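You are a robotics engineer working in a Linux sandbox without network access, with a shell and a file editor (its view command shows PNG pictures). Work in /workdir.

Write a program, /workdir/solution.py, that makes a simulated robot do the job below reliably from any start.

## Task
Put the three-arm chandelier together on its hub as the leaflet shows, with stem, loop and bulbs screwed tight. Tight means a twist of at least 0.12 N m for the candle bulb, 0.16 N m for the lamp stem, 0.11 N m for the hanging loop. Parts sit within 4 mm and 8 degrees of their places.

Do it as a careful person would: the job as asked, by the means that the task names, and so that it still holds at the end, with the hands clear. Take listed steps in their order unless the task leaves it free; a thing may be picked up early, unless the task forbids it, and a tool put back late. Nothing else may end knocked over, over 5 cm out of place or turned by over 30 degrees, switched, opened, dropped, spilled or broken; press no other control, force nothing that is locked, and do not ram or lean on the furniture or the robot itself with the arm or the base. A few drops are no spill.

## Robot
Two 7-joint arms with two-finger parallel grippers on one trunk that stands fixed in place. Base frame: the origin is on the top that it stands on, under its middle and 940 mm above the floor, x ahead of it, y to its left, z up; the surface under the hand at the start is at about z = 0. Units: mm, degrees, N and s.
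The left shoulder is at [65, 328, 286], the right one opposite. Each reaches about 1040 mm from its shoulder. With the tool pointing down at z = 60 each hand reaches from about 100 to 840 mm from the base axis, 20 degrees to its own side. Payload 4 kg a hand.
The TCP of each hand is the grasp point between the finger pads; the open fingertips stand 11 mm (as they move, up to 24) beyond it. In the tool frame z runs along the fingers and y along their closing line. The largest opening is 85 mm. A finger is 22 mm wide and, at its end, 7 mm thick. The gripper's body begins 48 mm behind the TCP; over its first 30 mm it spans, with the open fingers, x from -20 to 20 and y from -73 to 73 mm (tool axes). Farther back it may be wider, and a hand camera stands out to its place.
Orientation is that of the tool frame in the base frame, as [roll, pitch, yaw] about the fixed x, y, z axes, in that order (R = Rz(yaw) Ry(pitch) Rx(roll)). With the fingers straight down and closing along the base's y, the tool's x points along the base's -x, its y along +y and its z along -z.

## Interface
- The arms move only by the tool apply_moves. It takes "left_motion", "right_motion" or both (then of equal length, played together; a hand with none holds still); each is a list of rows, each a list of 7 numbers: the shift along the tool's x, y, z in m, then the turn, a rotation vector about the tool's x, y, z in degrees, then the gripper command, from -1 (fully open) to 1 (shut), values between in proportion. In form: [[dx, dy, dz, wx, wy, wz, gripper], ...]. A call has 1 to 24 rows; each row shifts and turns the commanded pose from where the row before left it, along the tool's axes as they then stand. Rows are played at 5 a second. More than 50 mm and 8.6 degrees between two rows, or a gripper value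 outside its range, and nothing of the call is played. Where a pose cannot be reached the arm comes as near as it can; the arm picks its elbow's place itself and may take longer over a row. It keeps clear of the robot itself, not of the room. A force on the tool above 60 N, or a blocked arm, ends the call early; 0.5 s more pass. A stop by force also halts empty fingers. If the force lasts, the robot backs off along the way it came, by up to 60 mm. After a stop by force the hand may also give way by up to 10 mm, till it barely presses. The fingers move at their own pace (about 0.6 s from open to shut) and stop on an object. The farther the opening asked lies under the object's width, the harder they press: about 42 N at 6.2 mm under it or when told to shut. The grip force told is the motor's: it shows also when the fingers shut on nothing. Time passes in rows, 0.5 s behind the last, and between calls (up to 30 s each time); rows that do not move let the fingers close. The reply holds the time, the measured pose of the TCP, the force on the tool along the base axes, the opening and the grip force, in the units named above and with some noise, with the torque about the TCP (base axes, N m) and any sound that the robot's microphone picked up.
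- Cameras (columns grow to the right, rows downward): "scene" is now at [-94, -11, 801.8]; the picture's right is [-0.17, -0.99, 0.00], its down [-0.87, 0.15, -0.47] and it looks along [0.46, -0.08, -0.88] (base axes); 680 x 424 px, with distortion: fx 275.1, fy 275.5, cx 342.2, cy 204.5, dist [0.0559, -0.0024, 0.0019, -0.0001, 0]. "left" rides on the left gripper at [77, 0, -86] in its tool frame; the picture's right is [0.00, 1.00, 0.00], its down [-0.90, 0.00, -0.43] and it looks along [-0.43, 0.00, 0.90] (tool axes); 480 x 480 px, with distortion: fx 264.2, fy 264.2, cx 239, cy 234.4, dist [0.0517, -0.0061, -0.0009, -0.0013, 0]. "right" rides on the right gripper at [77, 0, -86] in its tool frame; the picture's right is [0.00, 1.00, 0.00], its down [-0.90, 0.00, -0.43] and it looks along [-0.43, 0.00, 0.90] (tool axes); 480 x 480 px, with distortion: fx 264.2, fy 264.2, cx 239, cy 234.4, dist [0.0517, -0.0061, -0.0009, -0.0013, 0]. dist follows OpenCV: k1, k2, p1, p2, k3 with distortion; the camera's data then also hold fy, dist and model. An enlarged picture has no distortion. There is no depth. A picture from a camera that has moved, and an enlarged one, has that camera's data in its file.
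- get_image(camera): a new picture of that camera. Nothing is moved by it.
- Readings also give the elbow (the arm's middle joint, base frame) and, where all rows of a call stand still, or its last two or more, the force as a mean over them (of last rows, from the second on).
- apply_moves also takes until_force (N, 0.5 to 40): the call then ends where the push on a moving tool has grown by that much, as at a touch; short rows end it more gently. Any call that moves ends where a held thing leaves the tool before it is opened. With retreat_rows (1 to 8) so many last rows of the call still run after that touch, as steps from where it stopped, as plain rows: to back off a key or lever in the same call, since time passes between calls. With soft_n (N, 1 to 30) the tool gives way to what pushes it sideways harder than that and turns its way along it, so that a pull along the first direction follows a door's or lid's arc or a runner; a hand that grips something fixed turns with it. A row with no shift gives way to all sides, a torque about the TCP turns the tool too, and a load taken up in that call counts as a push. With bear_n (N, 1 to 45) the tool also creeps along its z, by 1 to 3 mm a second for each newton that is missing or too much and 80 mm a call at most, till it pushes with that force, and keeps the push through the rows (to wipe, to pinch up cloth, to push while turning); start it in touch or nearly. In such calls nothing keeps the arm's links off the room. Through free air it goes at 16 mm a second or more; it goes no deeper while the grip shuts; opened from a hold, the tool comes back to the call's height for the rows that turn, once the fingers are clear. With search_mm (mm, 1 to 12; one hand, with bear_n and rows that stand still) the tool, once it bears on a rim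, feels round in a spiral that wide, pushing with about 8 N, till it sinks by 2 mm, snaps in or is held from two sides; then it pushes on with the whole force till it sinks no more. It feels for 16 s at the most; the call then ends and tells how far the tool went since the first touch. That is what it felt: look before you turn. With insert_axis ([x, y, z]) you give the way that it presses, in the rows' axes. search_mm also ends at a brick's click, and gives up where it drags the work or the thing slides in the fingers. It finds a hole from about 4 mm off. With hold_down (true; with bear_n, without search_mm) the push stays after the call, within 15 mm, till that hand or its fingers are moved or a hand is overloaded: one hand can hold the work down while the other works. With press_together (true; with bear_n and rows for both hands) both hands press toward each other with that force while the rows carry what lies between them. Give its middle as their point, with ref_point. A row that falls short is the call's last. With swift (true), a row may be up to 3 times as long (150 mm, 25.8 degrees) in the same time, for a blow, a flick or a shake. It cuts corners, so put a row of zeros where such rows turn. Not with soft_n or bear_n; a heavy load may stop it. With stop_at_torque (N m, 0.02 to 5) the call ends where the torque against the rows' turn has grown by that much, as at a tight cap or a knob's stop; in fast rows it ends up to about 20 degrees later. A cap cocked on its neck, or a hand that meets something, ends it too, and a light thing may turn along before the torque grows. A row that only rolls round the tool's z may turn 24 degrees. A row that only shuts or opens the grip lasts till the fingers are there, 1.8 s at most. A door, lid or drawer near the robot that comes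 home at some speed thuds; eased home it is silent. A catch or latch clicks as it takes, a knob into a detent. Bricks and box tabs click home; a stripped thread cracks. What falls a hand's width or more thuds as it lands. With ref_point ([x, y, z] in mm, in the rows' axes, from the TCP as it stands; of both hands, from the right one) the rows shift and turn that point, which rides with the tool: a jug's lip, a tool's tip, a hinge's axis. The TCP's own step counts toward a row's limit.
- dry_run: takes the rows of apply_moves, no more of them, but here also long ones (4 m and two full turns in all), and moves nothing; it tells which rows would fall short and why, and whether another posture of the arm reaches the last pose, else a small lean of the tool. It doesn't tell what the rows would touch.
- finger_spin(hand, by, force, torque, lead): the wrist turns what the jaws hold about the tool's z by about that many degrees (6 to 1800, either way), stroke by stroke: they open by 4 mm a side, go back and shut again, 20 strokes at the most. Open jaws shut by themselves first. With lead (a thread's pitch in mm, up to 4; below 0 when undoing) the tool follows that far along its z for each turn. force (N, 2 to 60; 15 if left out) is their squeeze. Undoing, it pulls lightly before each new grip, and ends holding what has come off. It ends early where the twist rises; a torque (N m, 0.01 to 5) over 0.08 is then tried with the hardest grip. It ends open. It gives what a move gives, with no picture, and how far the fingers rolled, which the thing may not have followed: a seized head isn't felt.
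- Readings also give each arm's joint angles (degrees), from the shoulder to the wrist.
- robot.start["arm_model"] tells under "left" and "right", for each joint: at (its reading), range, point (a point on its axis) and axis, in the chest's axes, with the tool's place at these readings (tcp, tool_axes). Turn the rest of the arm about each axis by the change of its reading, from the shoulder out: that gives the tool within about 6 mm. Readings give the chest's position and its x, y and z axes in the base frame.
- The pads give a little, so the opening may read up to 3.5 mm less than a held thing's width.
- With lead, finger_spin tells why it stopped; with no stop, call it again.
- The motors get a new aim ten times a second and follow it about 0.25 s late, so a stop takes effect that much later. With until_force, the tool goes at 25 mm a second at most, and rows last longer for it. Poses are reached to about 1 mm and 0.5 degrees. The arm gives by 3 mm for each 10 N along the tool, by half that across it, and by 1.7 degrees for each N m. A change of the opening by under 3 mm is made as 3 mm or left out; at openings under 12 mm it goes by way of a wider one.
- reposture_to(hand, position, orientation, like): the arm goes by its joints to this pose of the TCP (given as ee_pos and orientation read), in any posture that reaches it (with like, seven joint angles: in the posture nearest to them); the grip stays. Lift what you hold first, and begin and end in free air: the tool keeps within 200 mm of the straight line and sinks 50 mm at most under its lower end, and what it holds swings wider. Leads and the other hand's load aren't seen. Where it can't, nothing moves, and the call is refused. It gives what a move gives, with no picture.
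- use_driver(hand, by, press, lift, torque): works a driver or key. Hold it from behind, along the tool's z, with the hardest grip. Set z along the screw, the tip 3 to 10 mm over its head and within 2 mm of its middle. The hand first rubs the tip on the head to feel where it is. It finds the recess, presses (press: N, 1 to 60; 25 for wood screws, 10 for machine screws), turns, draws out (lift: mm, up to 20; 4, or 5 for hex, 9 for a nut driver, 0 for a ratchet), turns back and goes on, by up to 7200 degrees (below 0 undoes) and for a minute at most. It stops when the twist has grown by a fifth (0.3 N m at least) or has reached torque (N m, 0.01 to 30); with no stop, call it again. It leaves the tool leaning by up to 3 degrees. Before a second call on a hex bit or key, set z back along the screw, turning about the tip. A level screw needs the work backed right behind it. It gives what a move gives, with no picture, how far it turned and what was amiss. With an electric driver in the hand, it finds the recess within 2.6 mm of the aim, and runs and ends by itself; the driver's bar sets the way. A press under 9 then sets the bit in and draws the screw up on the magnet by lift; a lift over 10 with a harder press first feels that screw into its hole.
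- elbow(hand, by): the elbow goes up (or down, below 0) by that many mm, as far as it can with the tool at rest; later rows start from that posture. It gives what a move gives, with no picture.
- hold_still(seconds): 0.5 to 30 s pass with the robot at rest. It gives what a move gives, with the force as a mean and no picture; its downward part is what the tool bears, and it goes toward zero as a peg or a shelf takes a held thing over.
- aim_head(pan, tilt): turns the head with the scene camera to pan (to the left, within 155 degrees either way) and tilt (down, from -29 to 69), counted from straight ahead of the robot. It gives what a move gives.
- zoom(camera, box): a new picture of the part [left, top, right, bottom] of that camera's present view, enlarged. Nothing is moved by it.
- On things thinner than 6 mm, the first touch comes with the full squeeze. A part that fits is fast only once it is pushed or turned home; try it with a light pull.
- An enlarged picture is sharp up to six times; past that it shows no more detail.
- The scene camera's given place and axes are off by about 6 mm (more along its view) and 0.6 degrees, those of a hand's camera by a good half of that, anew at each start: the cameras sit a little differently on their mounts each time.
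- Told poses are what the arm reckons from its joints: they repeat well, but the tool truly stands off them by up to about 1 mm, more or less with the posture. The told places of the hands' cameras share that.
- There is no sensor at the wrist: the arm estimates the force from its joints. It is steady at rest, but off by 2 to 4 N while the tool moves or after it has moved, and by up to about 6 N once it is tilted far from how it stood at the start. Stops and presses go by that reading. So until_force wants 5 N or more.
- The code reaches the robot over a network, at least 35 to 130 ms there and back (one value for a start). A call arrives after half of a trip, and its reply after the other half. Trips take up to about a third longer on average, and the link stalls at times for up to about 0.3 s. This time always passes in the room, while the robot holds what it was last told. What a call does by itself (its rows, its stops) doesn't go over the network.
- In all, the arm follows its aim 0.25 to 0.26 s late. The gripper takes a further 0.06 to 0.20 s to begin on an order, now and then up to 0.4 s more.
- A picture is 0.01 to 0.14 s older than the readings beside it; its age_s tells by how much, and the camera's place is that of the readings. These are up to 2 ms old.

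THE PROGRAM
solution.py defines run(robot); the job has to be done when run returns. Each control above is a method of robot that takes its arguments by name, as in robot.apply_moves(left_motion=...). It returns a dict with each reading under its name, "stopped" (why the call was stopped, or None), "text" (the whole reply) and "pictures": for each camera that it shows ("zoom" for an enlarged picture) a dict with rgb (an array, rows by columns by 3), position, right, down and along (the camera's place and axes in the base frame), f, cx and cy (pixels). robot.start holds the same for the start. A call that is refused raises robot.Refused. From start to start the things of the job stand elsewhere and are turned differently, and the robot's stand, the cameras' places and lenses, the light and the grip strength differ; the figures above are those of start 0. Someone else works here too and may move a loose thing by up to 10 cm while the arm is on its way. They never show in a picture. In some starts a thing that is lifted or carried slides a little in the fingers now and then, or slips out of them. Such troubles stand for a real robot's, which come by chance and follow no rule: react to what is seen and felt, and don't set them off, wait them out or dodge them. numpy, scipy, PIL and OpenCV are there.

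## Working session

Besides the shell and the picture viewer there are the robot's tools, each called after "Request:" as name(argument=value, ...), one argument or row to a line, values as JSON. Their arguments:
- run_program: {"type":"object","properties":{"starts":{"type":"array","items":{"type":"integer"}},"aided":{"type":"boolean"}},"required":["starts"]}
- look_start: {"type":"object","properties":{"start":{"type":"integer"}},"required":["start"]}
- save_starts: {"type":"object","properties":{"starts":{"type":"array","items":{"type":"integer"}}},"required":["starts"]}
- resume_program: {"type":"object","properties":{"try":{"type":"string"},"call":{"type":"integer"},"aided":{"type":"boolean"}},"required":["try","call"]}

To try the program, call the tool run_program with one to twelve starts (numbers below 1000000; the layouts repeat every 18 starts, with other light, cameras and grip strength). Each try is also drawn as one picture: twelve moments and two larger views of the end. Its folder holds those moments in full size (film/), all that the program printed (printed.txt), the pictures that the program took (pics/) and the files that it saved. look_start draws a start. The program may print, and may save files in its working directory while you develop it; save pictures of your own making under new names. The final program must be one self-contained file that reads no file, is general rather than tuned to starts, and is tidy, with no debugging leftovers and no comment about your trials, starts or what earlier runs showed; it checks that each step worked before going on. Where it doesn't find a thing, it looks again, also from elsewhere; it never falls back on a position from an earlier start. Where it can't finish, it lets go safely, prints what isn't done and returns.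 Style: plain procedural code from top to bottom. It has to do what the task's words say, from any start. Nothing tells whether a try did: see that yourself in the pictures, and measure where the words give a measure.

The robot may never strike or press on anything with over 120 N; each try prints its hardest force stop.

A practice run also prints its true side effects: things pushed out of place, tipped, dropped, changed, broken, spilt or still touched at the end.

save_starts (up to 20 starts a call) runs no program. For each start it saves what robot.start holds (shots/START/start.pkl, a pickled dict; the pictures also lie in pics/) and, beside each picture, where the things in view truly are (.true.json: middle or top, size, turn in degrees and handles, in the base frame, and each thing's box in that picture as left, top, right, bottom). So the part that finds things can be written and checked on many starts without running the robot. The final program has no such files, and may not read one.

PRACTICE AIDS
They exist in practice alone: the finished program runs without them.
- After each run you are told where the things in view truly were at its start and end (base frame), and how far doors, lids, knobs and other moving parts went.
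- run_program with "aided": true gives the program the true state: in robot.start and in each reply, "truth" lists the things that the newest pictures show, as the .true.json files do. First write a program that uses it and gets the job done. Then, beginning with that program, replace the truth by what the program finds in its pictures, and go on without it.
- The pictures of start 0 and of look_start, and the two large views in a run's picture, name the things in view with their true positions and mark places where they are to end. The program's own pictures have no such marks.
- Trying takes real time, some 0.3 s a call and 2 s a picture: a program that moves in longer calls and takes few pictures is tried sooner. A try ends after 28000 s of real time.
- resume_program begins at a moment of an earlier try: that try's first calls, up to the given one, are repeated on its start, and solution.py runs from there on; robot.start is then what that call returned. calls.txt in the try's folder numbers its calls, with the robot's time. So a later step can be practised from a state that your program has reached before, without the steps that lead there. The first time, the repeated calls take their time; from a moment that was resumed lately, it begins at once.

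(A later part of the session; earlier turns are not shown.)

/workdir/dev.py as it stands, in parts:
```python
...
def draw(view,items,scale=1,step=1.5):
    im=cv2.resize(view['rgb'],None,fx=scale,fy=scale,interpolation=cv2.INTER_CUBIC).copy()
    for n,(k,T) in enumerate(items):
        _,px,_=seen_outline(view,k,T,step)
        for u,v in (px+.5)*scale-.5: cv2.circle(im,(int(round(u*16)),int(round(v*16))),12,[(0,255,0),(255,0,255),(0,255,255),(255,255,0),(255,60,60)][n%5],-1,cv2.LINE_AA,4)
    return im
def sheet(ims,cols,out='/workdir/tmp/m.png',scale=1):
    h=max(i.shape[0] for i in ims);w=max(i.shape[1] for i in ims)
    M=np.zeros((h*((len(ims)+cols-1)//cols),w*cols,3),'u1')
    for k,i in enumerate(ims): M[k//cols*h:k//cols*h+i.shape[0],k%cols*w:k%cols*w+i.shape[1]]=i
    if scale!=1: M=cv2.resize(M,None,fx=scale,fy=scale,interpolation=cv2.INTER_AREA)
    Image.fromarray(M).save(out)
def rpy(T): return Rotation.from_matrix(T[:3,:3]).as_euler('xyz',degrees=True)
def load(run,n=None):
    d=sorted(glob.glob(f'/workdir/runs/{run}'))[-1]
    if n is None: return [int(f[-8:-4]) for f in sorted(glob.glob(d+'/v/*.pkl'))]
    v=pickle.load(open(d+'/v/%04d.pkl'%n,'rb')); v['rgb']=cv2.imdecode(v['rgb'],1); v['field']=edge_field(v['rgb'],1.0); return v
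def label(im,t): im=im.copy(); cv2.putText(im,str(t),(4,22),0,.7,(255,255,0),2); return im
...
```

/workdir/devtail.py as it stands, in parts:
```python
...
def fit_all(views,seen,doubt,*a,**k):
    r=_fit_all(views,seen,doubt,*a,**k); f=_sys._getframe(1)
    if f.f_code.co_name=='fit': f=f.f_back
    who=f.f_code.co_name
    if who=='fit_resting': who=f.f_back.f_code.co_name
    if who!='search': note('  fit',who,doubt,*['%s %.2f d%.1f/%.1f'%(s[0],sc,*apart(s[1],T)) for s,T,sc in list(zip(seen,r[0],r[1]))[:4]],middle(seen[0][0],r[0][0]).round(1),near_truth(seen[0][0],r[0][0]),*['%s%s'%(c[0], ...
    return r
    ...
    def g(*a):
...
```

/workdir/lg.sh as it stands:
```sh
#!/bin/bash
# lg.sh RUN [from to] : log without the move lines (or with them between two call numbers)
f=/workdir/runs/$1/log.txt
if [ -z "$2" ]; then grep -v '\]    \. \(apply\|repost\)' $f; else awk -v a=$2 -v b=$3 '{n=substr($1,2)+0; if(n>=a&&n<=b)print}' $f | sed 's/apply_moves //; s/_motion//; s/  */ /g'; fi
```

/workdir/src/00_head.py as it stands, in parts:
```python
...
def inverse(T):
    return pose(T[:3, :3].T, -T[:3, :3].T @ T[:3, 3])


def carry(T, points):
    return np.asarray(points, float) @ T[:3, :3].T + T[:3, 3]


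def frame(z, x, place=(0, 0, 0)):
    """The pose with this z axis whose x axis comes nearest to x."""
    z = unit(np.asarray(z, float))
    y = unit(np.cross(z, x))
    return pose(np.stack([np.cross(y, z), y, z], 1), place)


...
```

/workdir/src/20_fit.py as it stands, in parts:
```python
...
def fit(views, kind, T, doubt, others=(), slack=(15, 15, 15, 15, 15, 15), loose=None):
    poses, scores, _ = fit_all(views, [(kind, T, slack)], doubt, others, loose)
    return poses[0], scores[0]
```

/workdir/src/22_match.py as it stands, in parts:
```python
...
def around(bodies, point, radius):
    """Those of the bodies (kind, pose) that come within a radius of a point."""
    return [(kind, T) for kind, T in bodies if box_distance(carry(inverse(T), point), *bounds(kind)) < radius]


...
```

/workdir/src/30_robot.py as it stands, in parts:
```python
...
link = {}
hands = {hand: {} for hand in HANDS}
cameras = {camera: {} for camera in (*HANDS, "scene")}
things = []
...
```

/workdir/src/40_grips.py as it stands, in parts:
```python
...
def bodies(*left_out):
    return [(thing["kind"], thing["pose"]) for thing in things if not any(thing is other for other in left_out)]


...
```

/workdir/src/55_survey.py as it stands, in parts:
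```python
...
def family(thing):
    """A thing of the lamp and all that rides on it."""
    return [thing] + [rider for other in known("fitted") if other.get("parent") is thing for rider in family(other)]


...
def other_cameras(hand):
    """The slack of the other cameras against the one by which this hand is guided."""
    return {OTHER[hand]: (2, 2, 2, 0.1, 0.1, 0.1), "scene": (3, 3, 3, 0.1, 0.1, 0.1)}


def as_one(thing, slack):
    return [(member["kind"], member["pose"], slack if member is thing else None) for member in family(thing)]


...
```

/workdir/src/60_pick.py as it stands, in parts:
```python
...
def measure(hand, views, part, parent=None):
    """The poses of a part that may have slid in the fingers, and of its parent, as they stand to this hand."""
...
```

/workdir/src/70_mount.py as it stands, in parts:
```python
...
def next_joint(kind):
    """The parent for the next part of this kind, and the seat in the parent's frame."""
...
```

```bash
cd /workdir && ./lg.sh 028_start0 235 365 | grep -v "fit measure 2 arm [0-9. d/]*\[" | cut -c1-220 | head -80
```

```text
[235 301] . l {'left': 15} [356.7 290.2 290.3] F [ 0.8 -1.9 -0.4] M [ 0.13 0.19 -0.06] w 14.0 g 41.5 j7 -36.4 
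[235 301] > follow_lamp left cpu 58
[238 301] fit follow_lamp 4 jig 0.99 d0.2/0.0 [356.3 2.5 25.9] 
[238 301] fit follow_lamp 2.0 jig 0.99 d0.1/0.0 [356.3 2.5 26.1] 
[241 301] fit follow_lamp 4 hub 0.98 d2.0/0.3 arm 1.12 d1.9/0.3 [356.9 3. 88.6] r[-0.4 1.2 0.9] s[-1.3 -0.2 2.8]
[241 301] > bring_over left cpu 58
[243 308] . l {'left': 19} [334.4 3.9 151.5] F [-0.6 -0.6 -0.2] M [0.01 0. 0.07] w 14.0 g 42.3 j7 -167.8 
[243 308] > insert left cpu 58
[246 308] fit measure 2 arm 1.20 d0.6/1.8 hub 0.99 d1.7/0.4 arm 1.23 d1.7/0.4 [286.8 2.7 144.1] err [ 0.8 -2.3 -0.9] tilt 1 r[-1.8 -0.1 0.5] s[ 0.1 -0. 0.3]
[247 310] . l {'left': 5} [335.2 4.7 134.7] F [-0.5 -1. 0.1] M [ 0.25 -0.1 0.2 ] w 14.0 g 42.0 j7 -162.2 
[250 310] fit measure 2 arm 1.24 d1.7/0.5 hub 1.05 d1.3/0.4 arm 1.27 d1.3/0.4 [286.8 4.7 127.9] err [-0.2 -2.3 -0.1] tilt 4 r[-1.7 0. 0.3] s[-0.3 -0. 0.9]
[251 313] . l {'left': 6, 'until_force': 6} [336.2 5.8 126.1] F [-0.4 0.1 0.5] M [ 0.1 -0.14 0.13] w 14.0 g 41.8 j7 -161.2 stopped in row 6 (left hand): the force on the tool changed by as much as was asked; the c 
[254 313] fit measure 2 arm 1.25 d0.3/0.3 hub 1.05 d1.3/0.4 arm 1.28 d1.3/0.4 [288.5 7.2 120. ] err [ 0.5 -0.8 0. ] tilt 4 r[-1.7 0.1 0.9] s[-0.3 -0. 0.5]
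[255 315] . l {'left': 6} [335.1 3.3 135.8] F [ 0.2 -1.4 -0.3] M [ 0.23 -0.11 0.2 ] w 14.0 g 42.1 j7 -165.1 
[258 315] fit measure 2 arm 1.19 d0.6/0.6 hub 1.02 d1.2/0.4 arm 1.23 d1.1/0.4 [287.1 5.5 128.3] err [ 0.1 -0.5 0.3] tilt 1 r[-1.6 0.2 0.5] s[-0.3 0. 0.6]
[259 317] . l {'left': 6, 'until_force': 6} [335.4 2.9 126.2] F [-1. -0.3 0.8] M [ 0.09 -0.17 0.24] w 14.0 g 41.8 j7 -164.9 stopped in row 6 (left hand): the force on the tool changed by as much as was asked; the c 
[262 317] fit measure 2 arm 1.24 d0.8/1.3 hub 1.06 d1.3/0.5 arm 1.24 d1.3/0.5 [288. 3.7 119.8] err [ 1. -2.3 -0.2] tilt 1 r[-1.7 0.2 1. ] s[-0.3 -0. 0.9]
[263 320] . l {'left': 6} [335. 4.1 135.1] F [-0.2 -0.3 0.5] M [ 0.05 -0.14 0.21] w 14.0 g 41.2 j7 -163.2 
[266 320] fit measure 2 arm 1.25 d1.5/0.9 hub 1.06 d1.2/0.4 arm 1.24 d1.2/0.4 [286.6 4.5 127.4] err [-0.4 -2.5 -0.6] tilt 3 r[-1.5 0.1 0.3] s[-0.3 -0. 0.8]
[267 322] . l {'left': 6, 'until_force': 6} [336.1 5.6 125.9] F [-0.4 0.2 -0.7] M [-0.1 -0.15 0.05] w 14.0 g 41.7 j7 -162.2 stopped in row 6 (left hand): the force on the tool changed by as much as was asked; the c 
[270 322] fit measure 2 arm 1.27 d0.5/0.5 hub 1.04 d1.2/0.5 arm 1.27 d1.2/0.5 [288.3 6.8 119.9] err [ 1.3 -0.2 -0.1] tilt 4 r[-1.6 0.2 1. ] s[-0.3 -0. 0.7]
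[271 324] . l {'left': 6} [335.3 2.9 135.2] F [ 0.6 -1. -0.1] M [ 0.11 0.01 -0.02] w 14.0 g 42.7 j7 -166.8 
[274 324] fit measure 2 arm 1.20 d1.0/0.1 hub 1.03 d1.3/0.5 arm 1.23 d1.2/0.5 [287.2 3. 127.6] err [ 0.2 -2. -0.4] tilt 1 r[-1.9 0.1 0.4] s[-0.4 -0.1 0.9]
[275 326] . l {'left': 6, 'until_force': 6} [337.3 4.5 127.5] F [-0.2 -0.9 0.8] M [0.09 0.01 0.02] w 14.0 g 41.8 j7 -163.2 stopped in row 6 (left hand): the force on the tool changed by as much as was asked; the c 
[278 326] fit measure 2 arm 1.27 d0.9/0.3 hub 1.08 d1.2/0.5 arm 1.27 d1.1/0.5 [289.5 6.2 121.1] err [ 0.5 -0.8 0.1] tilt 3 r[-1.6 0.2 0.9] s[-0.5 -0. 1. ]
[279 328] . l {'left': 5} [335.5 2.8 134.9] F [-0.5 -0.2 -0.1] M [-0.07 -0.06 0.08] w 14.0 g 42.1 j7 -167.1 
[282 328] fit measure 2 arm 1.23 d0.7/0.1 hub 1.03 d1.4/0.5 arm 1.24 d1.4/0.5 [287.5 4.1 127.4] err [ 0.5 -0.9 -0.6] tilt 1 r[-1.7 0.1 0.2] s[-0.2 0. 1.1]
[283 331] . l {'left': 6, 'until_force': 6} [335.3 2.5 126.2] F [-0.7 0. 0.5] M [-0.05 -0.12 0.12] w 14.0 g 41.6 j7 -166.4 stopped in row 6 (left hand): the force on the tool changed by as much as was asked; the c 
[286 331] fit measure 2 arm 1.25 d0.3/0.1 hub 1.06 d1.5/0.6 arm 1.24 d1.5/0.6 [288.1 4.3 119.5] err [ 1.1 -0.7 0.5] tilt 1 r[-1.6 0. 0.7] s[-0.2 0. 1. ]
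[287 333] . l {'left': 6} [335. 2.7 135. ] F [ 0.1 -0.5 -1.6] M [ 0.01 -0.09 0.17] w 14.0 g 41.7 j7 -166.7 
[290 333] fit measure 2 arm 1.25 d1.1/0.1 hub 1.05 d1.4/0.6 arm 1.23 d1.3/0.6 [286.9 2.9 126.7] err [-0.1 -2.1 -0.3] tilt 2 r[-2. -0.1 0.5] s[-0.3 0. 0.7]
[291 335] . l {'left': 6, 'until_force': 6} [335.4 5.6 126. ] F [-1.1 -0.8 -0.1] M [ 0.19 -0.19 0.03] w 14.0 g 41.8 j7 -163.0 stopped in row 6 (left hand): the force on the tool changed by as much as was asked; the c 
[294 335] fit measure 2 arm 1.30 d0.3/0.3 hub 1.07 d1.3/0.4 arm 1.25 d1.4/0.4 [288. 7. 119.1] err [ 1. -1. 0.1] tilt 3 r[-1.6 -0. 0.8] s[-0.2 0. 1. ]
[295 338] . l {'left': 7, 'until_force': 12} [334.7 5.1 153. ] F [-0.9 0.5 -1.5] M [-0.14 -0.14 -0.04] w 14.0 g 42.0 j7 -164.9 
[295 338] TROUBLE the arm does not go onto its seat
[295 338] > add_part arm cpu 64
[295 338] > mount left cpu 64
[297 342] . l {'left': 19} [355.2 291.4 293.1] F [ 0.7 -1.8 0.6] M [ 0.34 -0.01 0.16] w 14.0 g 41.9 j7 -69.9 
[297 342] TROUBLE reposture_to was refused: it found no way there; nothing moved
[297 342] > add_part arm cpu 64
[297 342] > mount left cpu 64
[297 342] > follow_lamp left cpu 64
[300 342] fit follow_lamp 4 jig 0.98 d0.2/0.1 [356.2 2.6 26.2] 
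[300 342] fit follow_lamp 2.0 jig 0.98 d0.1/0.0 [356.2 2.5 26.3] 
[303 342] fit follow_lamp 4 hub 0.96 d0.3/0.3 arm 1.13 d0.3/0.3 [356.9 3. 88.5] r[-0.3 0.9 0.9] s[-1.2 0.1 2.8]
[303 342] > bring_over left cpu 64
[305 347] . l {'left': 19} [333.9 4.7 153.9] F [-0.1 0.4 -1.1] M [-0.14 -0.12 0.13] w 14.0 g 41.8 j7 -163.9 
[305 347] > insert left cpu 64
[308 347] fit measure 2 arm 1.25 d0.6/0.1 hub 0.99 d1.4/0.3 arm 1.20 d1.4/0.3 [286. 5.2 145.5] err [-0. -2.8 -0.5] tilt 2 r[-1.9 0.1 0.5] s[-0.2 -0.1 0.8]
[309 350] . l {'left': 5} [335.7 4.8 134.8] F [ 0.2 -0.9 -0.3] M [ 0.01 -0.13 0.11] w 14.0 g 42.0 j7 -159.9 
[312 350] fit measure 2 arm 1.28 d1.5/1.0 hub 1.03 d1.3/0.2 arm 1.25 d1.3/0.2 [287.5 7. 127.5] err [-0.5 -1. -0.5] tilt 4 r[-1.8 0. 0.4] s[-0.1 -0.1 0.5]
[313 352] . l {'left': 6, 'until_force': 6} [335.6 3.4 125.8] F [-1.2 -0.5 -0.9] M [ 0.09 -0.23 -0.15] w 14.0 g 42.0 j7 -163.4 stopped in row 6 (left hand): the force on the tool changed by as much as was asked; the c 
[316 352] fit measure 2 arm 1.24 d1.0/1.8 hub 1.07 d1.1/0.3 arm 1.24 d1.1/0.3 [287.8 6.4 119.1] err [0.8 0.4 0.1] tilt 1 r[-1.6 0.3 0.9] s[ 0.1 0.1 -0. ]
[317 354] . l {'left': 6} [335.1 3.3 135.4] F [ 0.2 -0.7 -0.1] M [ 0.09 -0.1 0.08] w 14.0 g 42.1 j7 -165.0 
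[320 354] fit measure 2 arm 1.19 d0.2/1.1 hub 1.04 d1.3/0.3 arm 1.21 d1.3/0.3 [287.5 4.2 128.5] err [ 0.5 -0.8 0.5] tilt 1 r[-1.6 0.1 0.4] s[-0.2 -0. 1. ]
[321 356] . l {'left': 6, 'until_force': 6} [335.1 3.3 126.1] F [-0.9 -0.2 4.9] M [ 0.17 -0.06 0.17] w 14.0 g 41.9 j7 -163.2 
[324 356] fit measure 2 arm 1.20 d0.1/0.2 hub 1.06 d1.3/0.3 arm 1.25 d1.2/0.3 [287.6 5.1 118.7] err [ 0.6 -0.9 0.7] tilt 2 r[-1.5 0. 0.9] s[-0.2 0.1 0.8]
[325 359] . l {'left': 6} [334.7 3. 135.1] F [ 0.3 -1.5 0. ] M [0.14 0.04 0.01] w 14.0 g 42.1 j7 -163.5 
[328 359] fit measure 2 arm 1.23 d1.4/0.2 hub 1.03 d1.4/0.4 arm 1.22 d1.4/0.4 [286.6 3.1 127.6] err [-0.4 -2.9 -0.4] tilt 2 r[-1.7 0.1 0.2] s[-0.2 -0. 0.9]
[329 361] . l {'left': 6, 'until_force': 6} [335.5 5.2 125.9] F [ 0.1 0.6 -0.3] M [-0.16 0.09 0.03] w 14.0 g 41.2 j7 -160.2 stopped in row 6 (left hand): the force on the tool changed by as much as was asked; the c 
[332 361] fit measure 2 arm 1.32 d1.1/0.6 hub 1.08 d1.4/0.6 arm 1.28 d1.2/0.6 [288.1 6.4 119.3] err [ 1.1 -1.6 0.3] tilt 4 r[-1.7 0.2 0.9] s[-0.3 -0.2 0.8]
[333 363] . l {'left': 6} [335.4 4. 135.1] F [ 0.7 -0.1 0.4] M [-0.16 0.01 0.09] w 14.0 g 42.0 j7 -163.5 
[336 363] fit measure 2 arm 1.21 d0.9/0.2 hub 1.01 d1.2/0.6 arm 1.24 d1.1/0.6 [287.3 5.5 127.2] err [ 0.3 -0.5 0.2] tilt 2 r[-1.7 0.2 0.5] s[-0.3 0.1 0.8]
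[337 365] . l {'left': 4} [336.1 3.1 134.7] F [-0.2 -0.1 -0.4] M [-0.08 -0.1 0.28] w 14.0 g 41.8 j7 -164.2 
[340 365] fit measure 2 arm 1.23 d0.8/0.3 hub 1.03 d1.4/0.6 arm 1.23 d1.3/0.6 [287.8 3.1 127.3] err [-0.2 -2.9 -0.7] tilt 1 r[-1.8 0.1 0.4] s[-0.2 0.1 0.7]
[341 367] . l {'left': 6, 'until_force': 6} [337. 4. 127.2] F [-1.1 0.4 1.3] M [-0.26 -0.2 0.2 ] w 14.0 g 42.1 j7 -161.2 stopped in row 5 (left hand): the force on the tool changed by as much as was asked; the c 
[344 367] fit measure 2 arm 1.29 d0.3/0.8 hub 1.04 d1.3/0.7 arm 1.29 d1.2/0.7 [289.2 5.5 120.8] err [ 0.2 -0.5 0.8] tilt 4 r[-1.5 0.2 0.9] s[-0.3 0. 0.9]
[345 369] . l {'left': 5} [335.2 2.7 134.9] F [-1.4 -0.9 -0.5] M [ 0. -0.22 0.23] w 14.0 g 41.9 j7 -164.7 
[348 369] fit measure 2 arm 1.21 d1.0/0.2 hub 1.04 d1.5/0.6 arm 1.24 d1.3/0.6 [287. 4.1 127. ] err [-0. -0.9 0. ] tilt 2 r[-1.7 0.1 0.3] s[-0.1 -0. 0.7]
[349 372] . l {'left': 6, 'until_force': 6} [335.8 2.5 126.5] F [-0.5 -0.7 -1. ] M [0.15 0.02 0.28] w 14.0 g 41.8 j7 -164.3 stopped in row 6 (left hand): the force on the tool changed by as much as was asked; the c 
[352 372] fit measure 2 arm 1.28 d0.6/0.3 hub 1.05 d1.6/0.6 arm 1.25 d1.5/0.6 [288.3 2.2 119.6] err [ 0.3 -2.8 -0.4] tilt 1 r[-1.7 0. 0.8] s[-0.2 -0.1 1. ]
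[353 374] . l {'left': 5} [335.4 5.3 135. ] F [-0.3 -0.5 -0.3] M [-0.13 -0.02 0.19] w 14.0 g 42.1 j7 -161.6 
[356 374] fit measure 2 arm 1.27 d1.7/0.1 hub 1.03 d1.4/0.6 arm 1.28 d1.2/0.6 [287.1 4.6 127.3] err [ 0.1 -2.4 0.3] tilt 4 r[-1.7 0.1 0.3] s[-0.3 -0.1 0.7]
[357 376] . l {'left': 6, 'until_force': 6} [335.7 6. 125.8] F [-0.1 0. -0.3] M [-0.02 0.04 0.11] w 14.0 g 42.1 j7 -160.5 stopped in row 6 (left hand): the force on the tool changed by as much as was asked; the c 
[360 376] fit measure 2 arm 1.23 d1.3/0.5 hub 1.06 d1.2/0.6 arm 1.30 d1.1/0.6 [288.1 7.9 119.1] err [ 1.1 -0.1 0.1] tilt 4 r[-1.6 0.1 1. ] s[-0.4 0. 0.8]
[361 378] . l {'left': 7, 'until_force': 12} [335.6 5.4 154.5] F [ 0.4 -0.6 -0.8] M [ 0.14 -0.03 -0.05] w 14.0 g 41.5 j7 -162.3 
[361 378] TROUBLE the arm does not go onto its seat
[361 378] > add_part arm cpu 70
[361 378] > mount left cpu 70
[363 383] . l {'left': 19} [354.1 293.3 291.1] F [-0.5 -0.9 -0.3] M [ 0.17 -0.13 0.37] w 14.0 g 42.0 j7 -73.1 
```

```bash
cd /workdir && grep -h "refused" runs/028_*/log.txt | sed 's/^\[[0-9 ]*\]//' | sort | uniq -c; cat sm.py
```

```text
     23  TROUBLE reposture_to was refused: it found no way there; nothing moved
# summary of runs:  sm.py GLOB [t]
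import re,sys,glob
for run in sorted(glob.glob('/workdir/runs/'+sys.argv[1]),key=lambda r:(r[14:17],int(r.split('start')[-1]))):
    L=open(run+'/log.txt').read().split('\n'); print('==',run[14:],L[-2][:14],'fitted',sum('FITTED' in l for l in L)); tw=[]
    for l in L:
        if 'TROUBLE' in l or 'CRASH' in l or 'out of reach' in l: print('  ',re.sub(' +',' ',l)[:150])
        if ' TW ' in l: tw.append(l.split()[-1]); kind=l.split()[3]
        elif tw and ('fit ' in l or 'TROUBLE' in l):
            if len(sys.argv)>2: print('    ',kind,*[t.replace('0.','.') for t in tw if int(t.split(':')[0])>1000 or min(map(float,t.split(':')[1].split('/')))>.13])
            tw=[]
```

```bash
cd /workdir && cat > tmp/a.py <<'E'
exec(open('/workdir/dev.py').read())
run=sys.argv[1]; h=sys.argv[2]
for n in map(int,sys.argv[3:]):
    v=load(run,n); H,Th,C=v['state']; s=H[h]
    e=inverse(s['aim'])@s['tool']; p=s['load']; hub=[t for t in Th if t['kind']=='hub'][0]
    print(n,'aim',s['aim'][:3,3],rpy(s['aim']).round(1),'err',e[:3,3].round(1),rpy(e).round(1),'J',s['joints'].round(),'grip',p['grip'][:3,3].round(1),rpy(p['grip']).round(1),'hub',rpy(hub['pose']).round(1))
E
python3 tmp/a.py 028_start0 left 246 250 254 258 262 266 270 274; ./lg.sh 028_start0 363 420 | grep -v "fit measure 2 arm [0-9. d/]*\[" | cut -c1-170 | head -40
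```

```text
246 aim [334.72   3.86 152.33] [-179.8    0.3  177.8] err [0.3 0.  0.8] [ 0.  -0.   0.1] J [  98.   63.   97.  106.  -62.   89. -168.] grip [ 3.   0.  25.2] [180.   0.   0.] hub [-0.3  0.  57.9]
250 aim [335.31   4.44 134.61] [-176.     0.1  176. ] err [ 0.1  0.2 -0.1] [-0.3  0.1  0.2] J [  96.   62.   95.  110.  -66.   86. -162.] grip [ 3.3 -1.9 25.9] [-176.3    0.1   -2. ] hub [-0.3  0.  57.9]
254 aim [335.84   4.9  126.05] [-175.3   -0.4  176.4] err [-0.3  0.9 -0.1] [-0.2  0.1  0.3] J [  95.   62.   94.  110.  -67.   86. -161.] grip [ 2.6 -2.2 25.3] [-175.5   -0.4   -1.7] hub [-0.3  0.  57.9]
258 aim [334.98   2.5  135.22] [-179.1    0.8  176. ] err [-0.1  0.8 -0.6] [-0.1  0.1  0.1] J [  97.   63.   95.  108.  -64.   86. -165.] grip [ 3.4  0.3 26.2] [-179.4    0.8   -2.1] hub [-0.3  0.  57.9]
262 aim [335.51   2.4  126.12] [-178.8   -0.4  176.2] err [ 0.1  0.5 -0.1] [-0.6 -0.1  0.3] J [  96.   64.   94.  107.  -65.   86. -165.] grip [ 2.8  0.4 25.5] [-179.1   -0.3   -1.9] hub [-0.3  0.  57.9]
266 aim [334.82   4.06 135.07] [-176.4    0.6  176.2] err [-0.2  0.1 -0. ] [-0.6 -0.3  0.3] J [  97.   62.   95.  110.  -65.   85. -163.] grip [ 3.7 -1.3 26. ] [-176.7    0.6   -2. ] hub [-0.3  0.  57.9]
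270 aim [335.19   5.01 125.88] [-175.    -0.5  176.9] err [-0.9  0.6 -0.1] [-0.6 -0.1  0.1] J [  95.   62.   93.  110.  -67.   85. -162.] grip [ 2.4 -2.3 25.3] [-175.3   -0.5   -1.2] hub [-0.3  0.  57.9]
274 aim [335.07   2.63 135.17] [-179.2    0.7  176.7] err [-0.2  0.3 -0. ] [-0.5 -0.1 -0.1] J [  98.   63.   95.  107.  -63.   86. -167.] grip [ 3.3  0.2 26. ] [-179.5    0.7   -1.5] hub [-0.3  0.  57.9]
[363 383] . l {'left': 19} [354.1 293.3 291.1] F [-0.5 -0.9 -0.3] M [ 0.17 -0.13 0.37] w 14.0 g 42.0 j7 -73.1 
[363 383] TROUBLE reposture_to was refused: it found no way there; nothing moved
[363 383] > add_part arm cpu 70
[363 383] > put_down left cpu 70
[365 387] . r {'right': 16} [ 379.9 -520.2 399.9] F [0.7 0. 0. ] M [-0.11 0.17 0.02] w 30.8 g 0.1 j7 37.1 
[366 387] . dry left hand would fall short: row 5 (row 5: joint 4 at its end (1 is at the shoulder); short by 112.0 mm and 0.0 degrees; no clear posture reaches the last 
[367 387] . dry left hand would fall short: row 4, 5 (row 4: joint 4 at its end (1 is at the shoulder); short by 9.0 mm and 0.0 degrees; no clear posture reaches the last
[369 392] . l {'left': 23} [292.4 216.9 181.8] F [-0.4 -1.1 -0.5] M [0.06 0.12 0.06] w 14.0 g 41.7 j7 -13.9 
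[370 394] . l {'left': 4} [278.4 202.4 125.5] F [ 0.5 -1.5 -1. ] M [ 0.1 0.28 -0.02] w 14.0 g 41.9 j7 -18.6 
[371 397] . l {'left': 16, 'until_force': 7} [264.6 188.4 69.2] F [ 0.3 -1.5 -0.1] M [0.29 0.3 0.11] w 14.0 g 42.1 j7 -26.4 
[372 399] . l {'left': 5, 'until_force': 7} [264.9 188. 54.8] F [-2. -2.3 0.7] M [ 0.33 -0.16 0.03] w 14.0 g 41.7 j7 -28.0 
[373 400] . l {'left': 1} [264.9 187.7 54.8] F [-0.9 -1.2 0.7] M [ 0.19 -0.03 -0.07] w 26.0 g 0.0 j7 -28.3 
[374 402] . l {'left': 7} [293.3 217. 182.5] F [-0.9 -1.2 -0.1] M [ 0. -0.04 -0.19] w 26.0 g 0.1 j7 -12.7 
[374 402] TROUBLE the arm has to be gripped anew
[374 402] > add_part arm cpu 70
[374 402] > survey cpu 70
[376 405] . l {'left': 14} [379.1 520.1 400.1] F [ 0. -0.5 -0.3] M [-0.1 -0.03 -0.1 ] w 26.0 g 0.0 j7 -9.9 
[377 410] . reposture_to l {} [379.6 520.6 400.1] F [-1. 0. 1.2] M [ 0. -0.28 0.14] w 26.0 g 0.0 j7 36.3 
[379 412] . l {'left': 7} [356.4 428.3 389.6] F [-0.5 -0.1 0.6] M [-0.06 -0.07 0.05] w 26.0 g 0.0 j7 18.4 
[382 414] . l {'left': 8} [188.3 427.8 389.4] F [ 0.4 -1.2 0.7] M [ 0.23 0.01 -0.09] w 26.0 g 0.0 j7 16.1 
[385 417] . l {'left': 10} [187.7 190.6 390.2] F [ 0.2 -0.3 -0.3] M [-0.09 0.09 0.06] w 26.0 g 0.0 j7 -27.0 
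[388 419] . l {'left': 8} [357.6 190.2 390.1] F [-0.3 -1.6 -1.1] M [0.16 0.08 0.02] w 26.0 g 0.0 j7 -26.2 
[391 422] . l {'left': 8} [506.9 190.5 390.1] F [ 0.1 -1.5 0.4] M [ 0.1 -0.02 -0.07] w 26.0 g 0.0 j7 -24.5 
[394 424] . l {'left': 10} [506.8 428.3 390.9] F [-1.1 -0.2 -0.9] M [ 0.01 -0.11 0.04] w 26.0 g 0.1 j7 6.9 
[397 427] . l {'left': 11} [457. 132.8 391.1] F [0.1 1.2 0.1] M [-0.16 -0.06 -0.07] w 26.0 g 0.2 j7 -43.4 
[400 430] . l {'left': 9} [457. 342.8 390.4] F [ 0.2 0.2 -0.7] M [-0.03 -0.17 0.02] w 26.0 g 0.0 j7 4.8 
[403 432] . l {'left': 9} [380.1 519.7 400.3] F [ 0.6 -1.5 -0.6] M [0.27 0. 0.13] w 26.0 g 0.0 j7 32.2 
[404 434] . reposture_to l {} [380.2 520. 400.3] F [ 0.1 -0.1 0. ] M [-0.03 0.01 0.17] w 26.0 g 0.1 j7 35.5 
[406 436] . r {'right': 7} [ 356.2 -422.6 390. ] F [ 0.9 -0.2 -1.1] M [-0.03 -0.12 0.02] w 30.8 g 0.0 j7 17.0 
[409 438] . r {'right': 8} [ 188.1 -421.8 389.5] F [1.2 0.6 0. ] M [-0.04 0.09 -0.04] w 30.8 g 0.0 j7 10.5 
[412 441] . r {'right': 10} [ 187.7 -184.6 389.6] F [ 1.5 -0.5 -1.1] M [0.07 0.04 0.02] w 30.8 g 0.3 j7 -32.0 
[415 443] . r {'right': 8} [ 356.9 -184.5 390.2] F [0.4 0.3 0.3] M [-0.08 0.06 0.04] w 30.8 g 0.0 j7 -27.1 
[418 446] . r {'right': 8} [ 506.8 -183.8 390.1] F [ 0.5 -1. -1. ] M [ 0.01 -0.05 0.02] w 30.8 g 0.0 j7 -23.4 
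```

```bash
cd /workdir && cat > tmp/b.py <<'E'
exec(open('/workdir/dev.py').read())
run=sys.argv[1]; h=sys.argv[2]; ims=[]
for n in map(int,sys.argv[3:]):
    vs=[load(run,k) for k in (n-2,n-1,n)]; H,Th,C=vs[-1]['state']
    hands.update(H); things[:]=Th; cameras.update(C); part=hands[h]['load']; link['hub']=[t for t in Th if t['kind']=='hub'][0]
    parent,seat=next_joint(part['kind'])
    T,base=measure(h,vs,part,parent)
    e=inverse(base@seat)@T; g=inverse(T)@hands[h]['tool']; print(n,e[:3,3],rpy(e),'grip',g[:3,3],rpy(g))
    ims+=[label(draw(v,[(part['kind'],T),(parent['kind'],base)] if v['camera']==h else []),v['n']) for v in vs]
sheet(ims,3)
E
python3 tmp/b.py 028_start0 left 250 262
```

```text
250 [ 0.47 -0.19 26.45] [-0.84  0.42 -0.5 ] grip [ 2.65 -2.08 25.35] [-175.71   -0.34   -1.78]
262 [-0.26 -0.31 17.25] [-3.12 -0.71 -0.19] grip [ 3.65 -1.32 25.91] [-176.58    0.58   -2.07]
```

View /workdir/tmp/m.png

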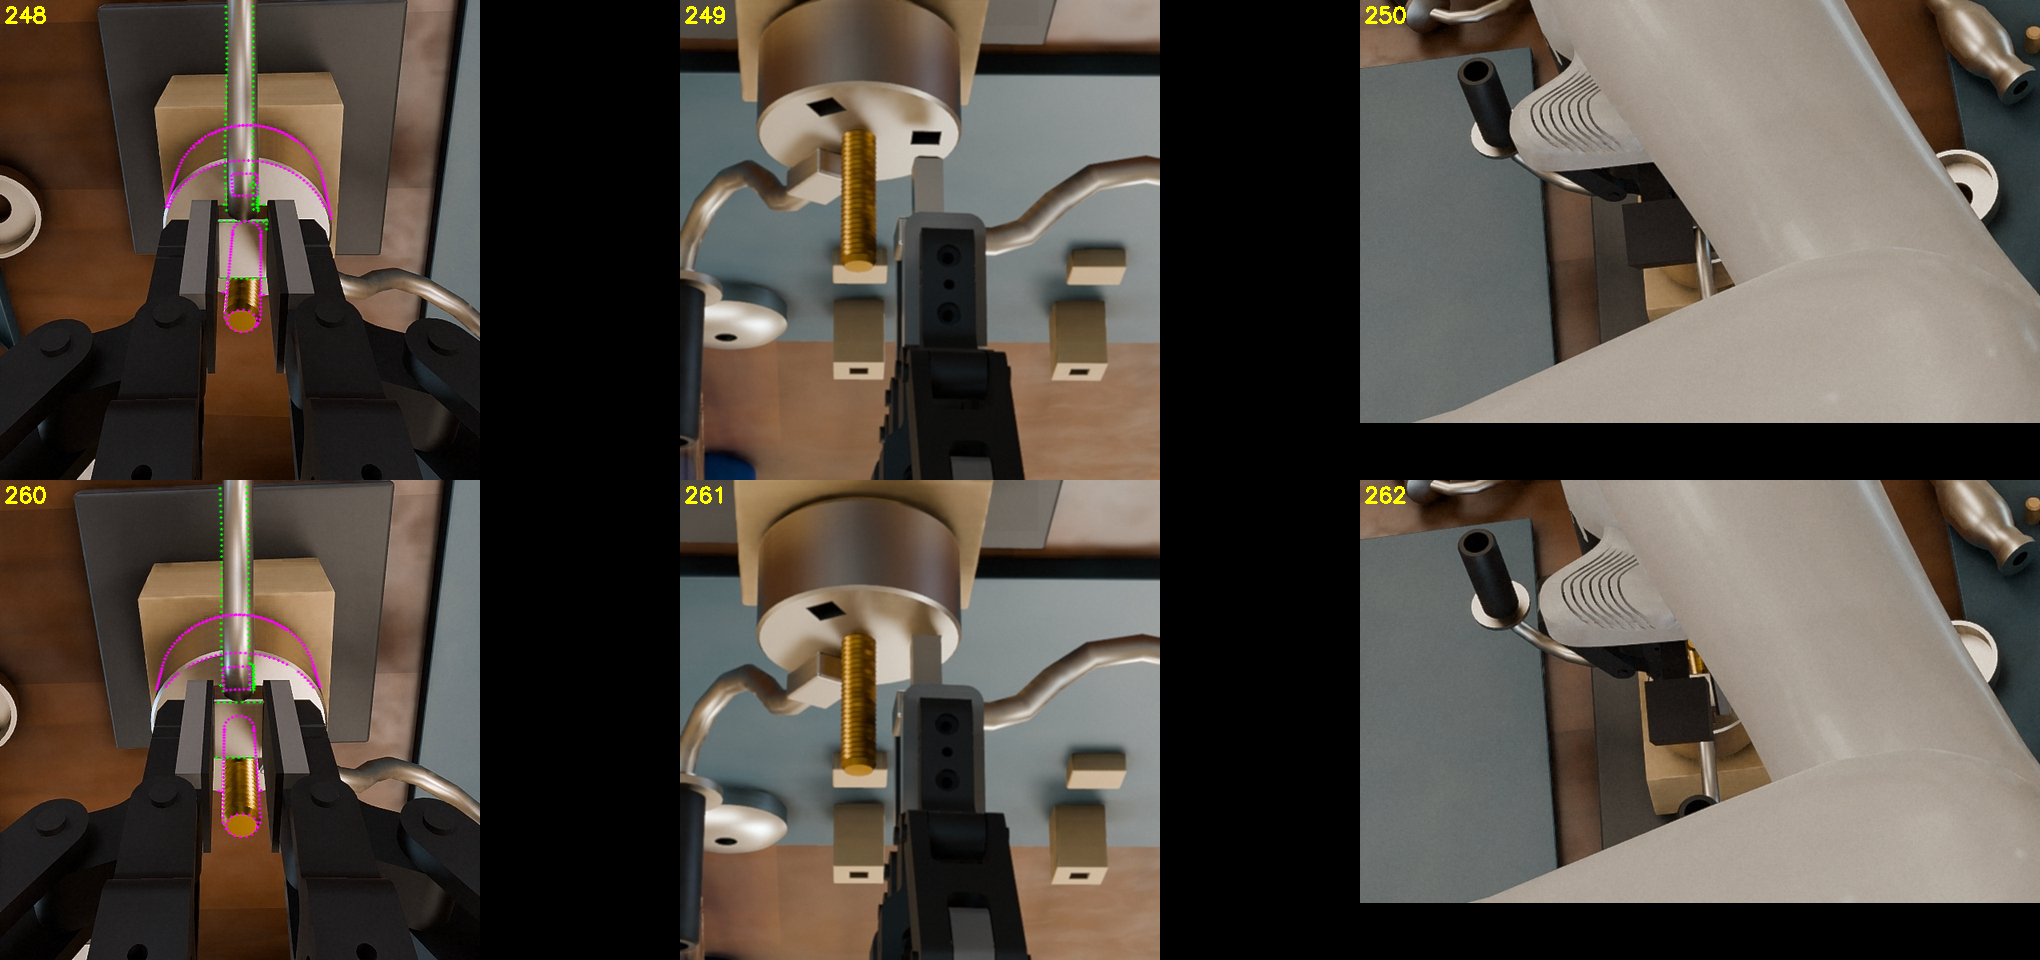

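```bash
cd /workdir && cat > tmp/c.py <<'E'
exec(open('/workdir/dev.py').read())
import re
for run in sys.argv[1:]:
    L=open(f'/workdir/runs/{run}/log.txt').read().split('\n'); ins=False; out=[]
    for i,l in enumerate(L):
        if '> insert' in l: ins=l.split()[4]; first=True; cnt=0
        elif '] >' in l or 'TROUBLE' in l: ins=False
        if ins and "'until_force': 6" in l and 'fit measure 2 arm' in L[i-1] and cnt<4:
            n=int(L[i-1][1:].split()[0]); h=ins
            vs=[load(run,k) for k in (n-2,n-1,n)]; H,Th,C=vs[-1]['state']
            hands.update(H); things[:]=Th; cameras.update(C); part=hands[h]['load']; link['hub']=[t for t in Th if t['kind']=='hub'][0]
            if part['pose'][2,3]<105: continue
            cnt+=1
            parent,seat=next_joint('arm')
            g0=frame(-Z,X*np.sign(part['grip'][0,0]),(3,0,25.2)); T0=hands[h]['tool']@inverse(g0)
            sl=(3,3,3,.02,3,.02)
            T0,_=fit(vs,'arm',T0,2,[],sl,other_cameras(h))
            (T,base,*_),sc,_=fit_all(vs,[('arm',T0,sl),*as_one(parent,(2,2,2,1,1,1))],2,around(bodies(part,*family(parent)),T0[:3,3],130),other_cameras(h))
            g=inverse(T)@hands[h]['tool']
            after=load(run,n+2)['state'][0][h]['tool']
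            e=inverse(base@seat)@after@inverse(g)
            print(run[4:],n,h[0],'sc %.2f'%sc[0],'grip',g[:3,3].round(1),'tip',carry(e,-19*Z).round(1),rpy(e).round(1),'STOP' if 'stopped' in l else '', 'j1 %.0f'%hands[h]['joints'][0])
E
python3 tmp/c.py 028_start{0,3,11,1,4,5,6}
```

```text
start0 175 r sc 1.26 grip [ 2.6 -0.5 23.9] tip [ 0.1 -0.6 -4.1] [-0.8  0.7  0.3]  j1 45
start0 250 l sc 1.24 grip [ 3.1 -0.6 25.7] tip [-0.3  0.9 -1.3] [ 4.2 -0.4 -2. ] STOP j1 96
start0 258 l sc 1.17 grip [ 3.  -0.4 25.7] tip [-0.   0.7 -1.3] [ 0.3  0.1 -2.3] STOP j1 97
start0 266 l sc 1.21 grip [ 2.7  0.5 25.5] tip [-0.3 -0.1 -1.8] [ 4.2 -0.3 -1.3] STOP j1 97
start0 274 l sc 1.18 grip [ 3.  -0.3 25.3] tip [-1.8  0.9  0.5] [ 2.9  0.3 -1.9] STOP j1 98
start0 312 l sc 1.29 grip [ 2.7  0.5 25.5] tip [ 0.  -0.5 -1.8] [ 0.5  0.2 -1.4] STOP j1 96
start0 320 l sc 1.18 grip [ 3.1 -0.4 25.9] tip [-0.2  0.6 -1.4] [ 0.6  0.9 -1.7]  j1 97
start0 328 l sc 1.20 grip [ 3.  -0.7 25.5] tip [-0.   1.2 -1.3] [ 3.7  0.4 -1.7] STOP j1 97
start0 340 l sc 1.21 grip [ 2.9 -0.4 25.8] tip [-1.5  1.8 -0.3] [ 3.4  0.3 -1.8] STOP j1 97
start0 495 r sc 1.06 grip [ 2.6  0.4 26.7] tip [-0.3 -0.9 -2.1] [ 0.  -0.1  0.8] STOP j1 94
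start0 503 r sc 1.04 grip [ 2.9  0.5 26.6] tip [-0.5 -0.9 -2. ] [0.  0.  0.5] STOP j1 95
start0 511 r sc 1.15 grip [ 2.8 -0.6 26.9] tip [ 0.3  0.3 -4.8] [ 0.  -0.1  0.6]  j1 95
start0 595 r sc 1.09 grip [ 2.6 -0.  25.2] tip [ 0.  -0.2 -0.8] [-1.   0.3  0.1] STOP j1 47
start0 603 r sc 1.15 grip [ 2.5 -0.1 24.8] tip [ 0.4 -0.1 -1. ] [-0.9  0.3  0.1] STOP j1 47
start0 611 r sc 1.10 grip [ 2.7  0.3 25. ] tip [ 0.4  0.  -0.7] [-0.9  0.3  0.1] STOP j1 47
start0 619 r sc 1.10 grip [ 2.5  0.1 24.9] tip [-1.2 -0.1  0.4] [-1.   0.3 -0.1] STOP j1 47
start0 657 r sc 1.16 grip [ 2.4  0.2 24.7] tip [-0.1 -0.3 -4.2] [-0.8  0.1  0.3]  j1 46
start3 173 r sc 1.22 grip [ 3.3  0.1 24.6] tip [-0.3 -0.3 -5. ] [-0.3 -0.2  0.3]  j1 41
start3 250 l sc 1.29 grip [ 3.1 -0.5 27. ] tip [-0.1  0.9 -2. ] [ 2.3 -0.1 -0.6] STOP j1 96
start3 258 l sc 1.26 grip [ 3.1 -0.3 26.9] tip [-1.1  1.5 -0.6] [ 0.5  0.5 -1.1] STOP j1 96
start3 274 l sc 1.30 grip [ 3.  -0.3 27.1] tip [-0.   1.9 -0.6] [-0.3  0.6 -0.8] STOP j1 97
start3 341 l sc 1.26 grip [ 3.1 -0.7 27.1] tip [-0.7  1.9 -0.7] [ 3.1 -0.  -0.9] STOP j1 96
start3 353 l sc 1.28 grip [ 3.1 -0.2 26.9] tip [-0.6  1.  -1.3] [ 1.6  0.2 -0.9] STOP j1 96
start3 365 l sc 1.31 grip [ 2.8 -0.8 27.1] tip [ 0.1  0.8 -1.9] [-0.7  0.6 -1. ] STOP j1 96
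start3 377 l sc 1.30 grip [ 3.1 -0.4 27.3] tip [-2.   0.7 -0.4] [ 2.   0.4 -0.6] STOP j1 96
start3 432 l sc 1.27 grip [ 2.7 -0.3 27.2] tip [-0.5  0.6 -1.8] [-0.3  0.5 -0.9] STOP j1 96
start3 440 l sc 1.30 grip [ 2.8 -0.4 26.8] tip [-0.3  0.4 -1.8] [ 2.5 -0.2  0. ] STOP j1 97
start3 448 l sc 1.29 grip [ 3.1 -0.7 27.1] tip [ 0.5  0.8 -5. ] [ 2.1 -0.1 -0.5]  j1 96
start3 597 r sc 1.02 grip [ 3.1  0.1 25.6] tip [-0.1 -0.3 -4.6] [-0.4 -0.2 -0.2]  j1 96
start3 671 r sc 1.22 grip [ 2.8  0.2 25.1] tip [-0.1  0.2 -4.8] [-0.4  0.  -0.1]  j1 40
start11 174 r sc 1.25 grip [ 1.1 -0.6 24.9] tip [ 0.1  0.2 -4.6] [ 0.1  0.1 -0.3]  j1 35
start11 202 r sc 1.24 grip [ 2.7 -0.  25.6] tip [ 0.   0.5 -5.8] [ 0.6 -0.2 -0.3]  j1 35
start11 277 r sc 1.02 grip [ 3.2 -0.8 26.4] tip [-0.6  0.6 -1. ] [-0.2  0.2  0.3] STOP j1 96
start11 285 r sc 1.06 grip [ 3.  -0.8 26.8] tip [-0.6  0.1 -1.1] [0.3 0.3 0.5] STOP j1 96
start11 293 r sc 1.01 grip [ 2.9 -0.6 26.8] tip [-0.1  0.7 -1.4] [0.3 0.5 0.6] STOP j1 96
start11 301 r sc 1.05 grip [ 3.  -0.9 26.7] tip [-2.2  0.4 -0.3] [-0.1  0.5 -0.1] STOP j1 96
start11 340 r sc 0.99 grip [ 2.8 -0.8 26.8] tip [ 0.2  0.4 -1.4] [-0.3 -0.   0.4] STOP j1 96
start11 348 r sc 0.97 grip [ 2.9 -0.7 26.5] tip [-0.6  0.4 -1.3] [-0.4  0.1  0.2] STOP j1 96
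start11 356 r sc 1.06 grip [ 3.  -0.6 26.3] tip [-0.3  0.4 -1.7] [-0.2 -0.2  0.2] STOP j1 96
start11 364 r sc 1.01 grip [ 2.8 -0.6 26.6] tip [-2.  1.  0.] [-0.9 -0.3 -1.1] STOP j1 96
start11 427 r sc 1.00 grip [ 2.8 -0.8 26.6] tip [ 0.2  0.4 -4.5] [-0.2 -0.   0. ]  j1 95
start11 501 r sc 1.17 grip [ 2.7 -0.2 24.8] tip [-0.  -0.  -0.4] [-0.9  0.1 -0.1] STOP j1 46
start11 509 r sc 1.15 grip [ 2.8 -0.4 24.8] tip [-0.1  0.3 -5.4] [-0.8  0.1 -0.1]  j1 47
start1 173 r sc 1.23 grip [ 3.  -0.6 24.7] tip [ 0.6 -0.2  0.2] [0.  0.3 0.1] STOP j1 35
start1 181 r sc 1.23 grip [ 2.9 -0.6 24.9] tip [ 0.7 -0.2 -0.9] [0.  0.4 0.1] STOP j1 34
start1 189 r sc 1.24 grip [ 1.6 -0.3 23.7] tip [ 0.3 -0.8 -0.1] [-0.2  0.6  0.1] STOP j1 34
start1 197 r sc 1.21 grip [ 3.2 -0.6 24.5] tip [ 0.1 -0.1 -3.6] [-0.1  0.3  0.3]  j1 34
start1 270 r sc 0.98 grip [ 2.6 -0.7 26.3] tip [ 0.3  0.8 -5.1] [ 0.4 -0.1 -0.5]  j1 90
start1 342 r sc 1.10 grip [ 3.1  0.  25. ] tip [ 0.4  0.2 -4.4] [-1.   0.  -0.1]  j1 50
start4 174 r sc 1.26 grip [ 2.6 -0.9 25.4] tip [-0.3 -0.4 -5.2] [-0.4  0.2 -0. ]  j1 40
start4 247 r sc 1.11 grip [ 3.8 -0.6 25.7] tip [ 0.4  0.1 -4.7] [-0.2 -0.8  0.6]  j1 96
start4 322 r sc 1.18 grip [ 2.8 -0.  25.5] tip [ 0.2  0.4 -5.1] [ 0.1 -0.1  0.3]  j1 44
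start5 153 l sc 1.19 grip [ 3.6 -0.3 24.7] tip [-0.1  0.2 -4.4] [0.9 0.1 0. ]  j1 52
start5 228 l sc 1.24 grip [ 2.  -0.9 26.2] tip [ 0.1  0.6 -4.5] [ 2.9 -0.3 -0.6]  j1 95
start5 301 r sc 1.13 grip [ 2.6  0.1 25.6] tip [-0.  -0.4 -4.6] [-0.7  0.1  0. ]  j1 47
start6 191 r sc 1.17 grip [ 0.3 -0.4 25.9] tip [ 0.2 -0.4 -3.3] [-0.3  0.6  0.6]  j1 44
start6 266 r sc 1.13 grip [ 2.9 -1.3 26.2] tip [ 0.5  0.8 -5.3] [-1.2 -0.5 -1.3]  j1 92
start6 345 r sc 1.12 grip [ 2.  -0.1 25.3] tip [-0.1  0.1 -1.1] [ 0.1 -0.1  0.2] STOP j1 47
start6 353 r sc 1.18 grip [ 1.9 -0.1 24.2] tip [-0.3  0.4 -0.3] [ 0.3 -0.1  0.1] STOP j1 47
start6 361 r sc 1.18 grip [ 2.6  0.  25.6] tip [ 0.1 -0.1 -4.8] [0.1 0.  0.1]  j1 47
```

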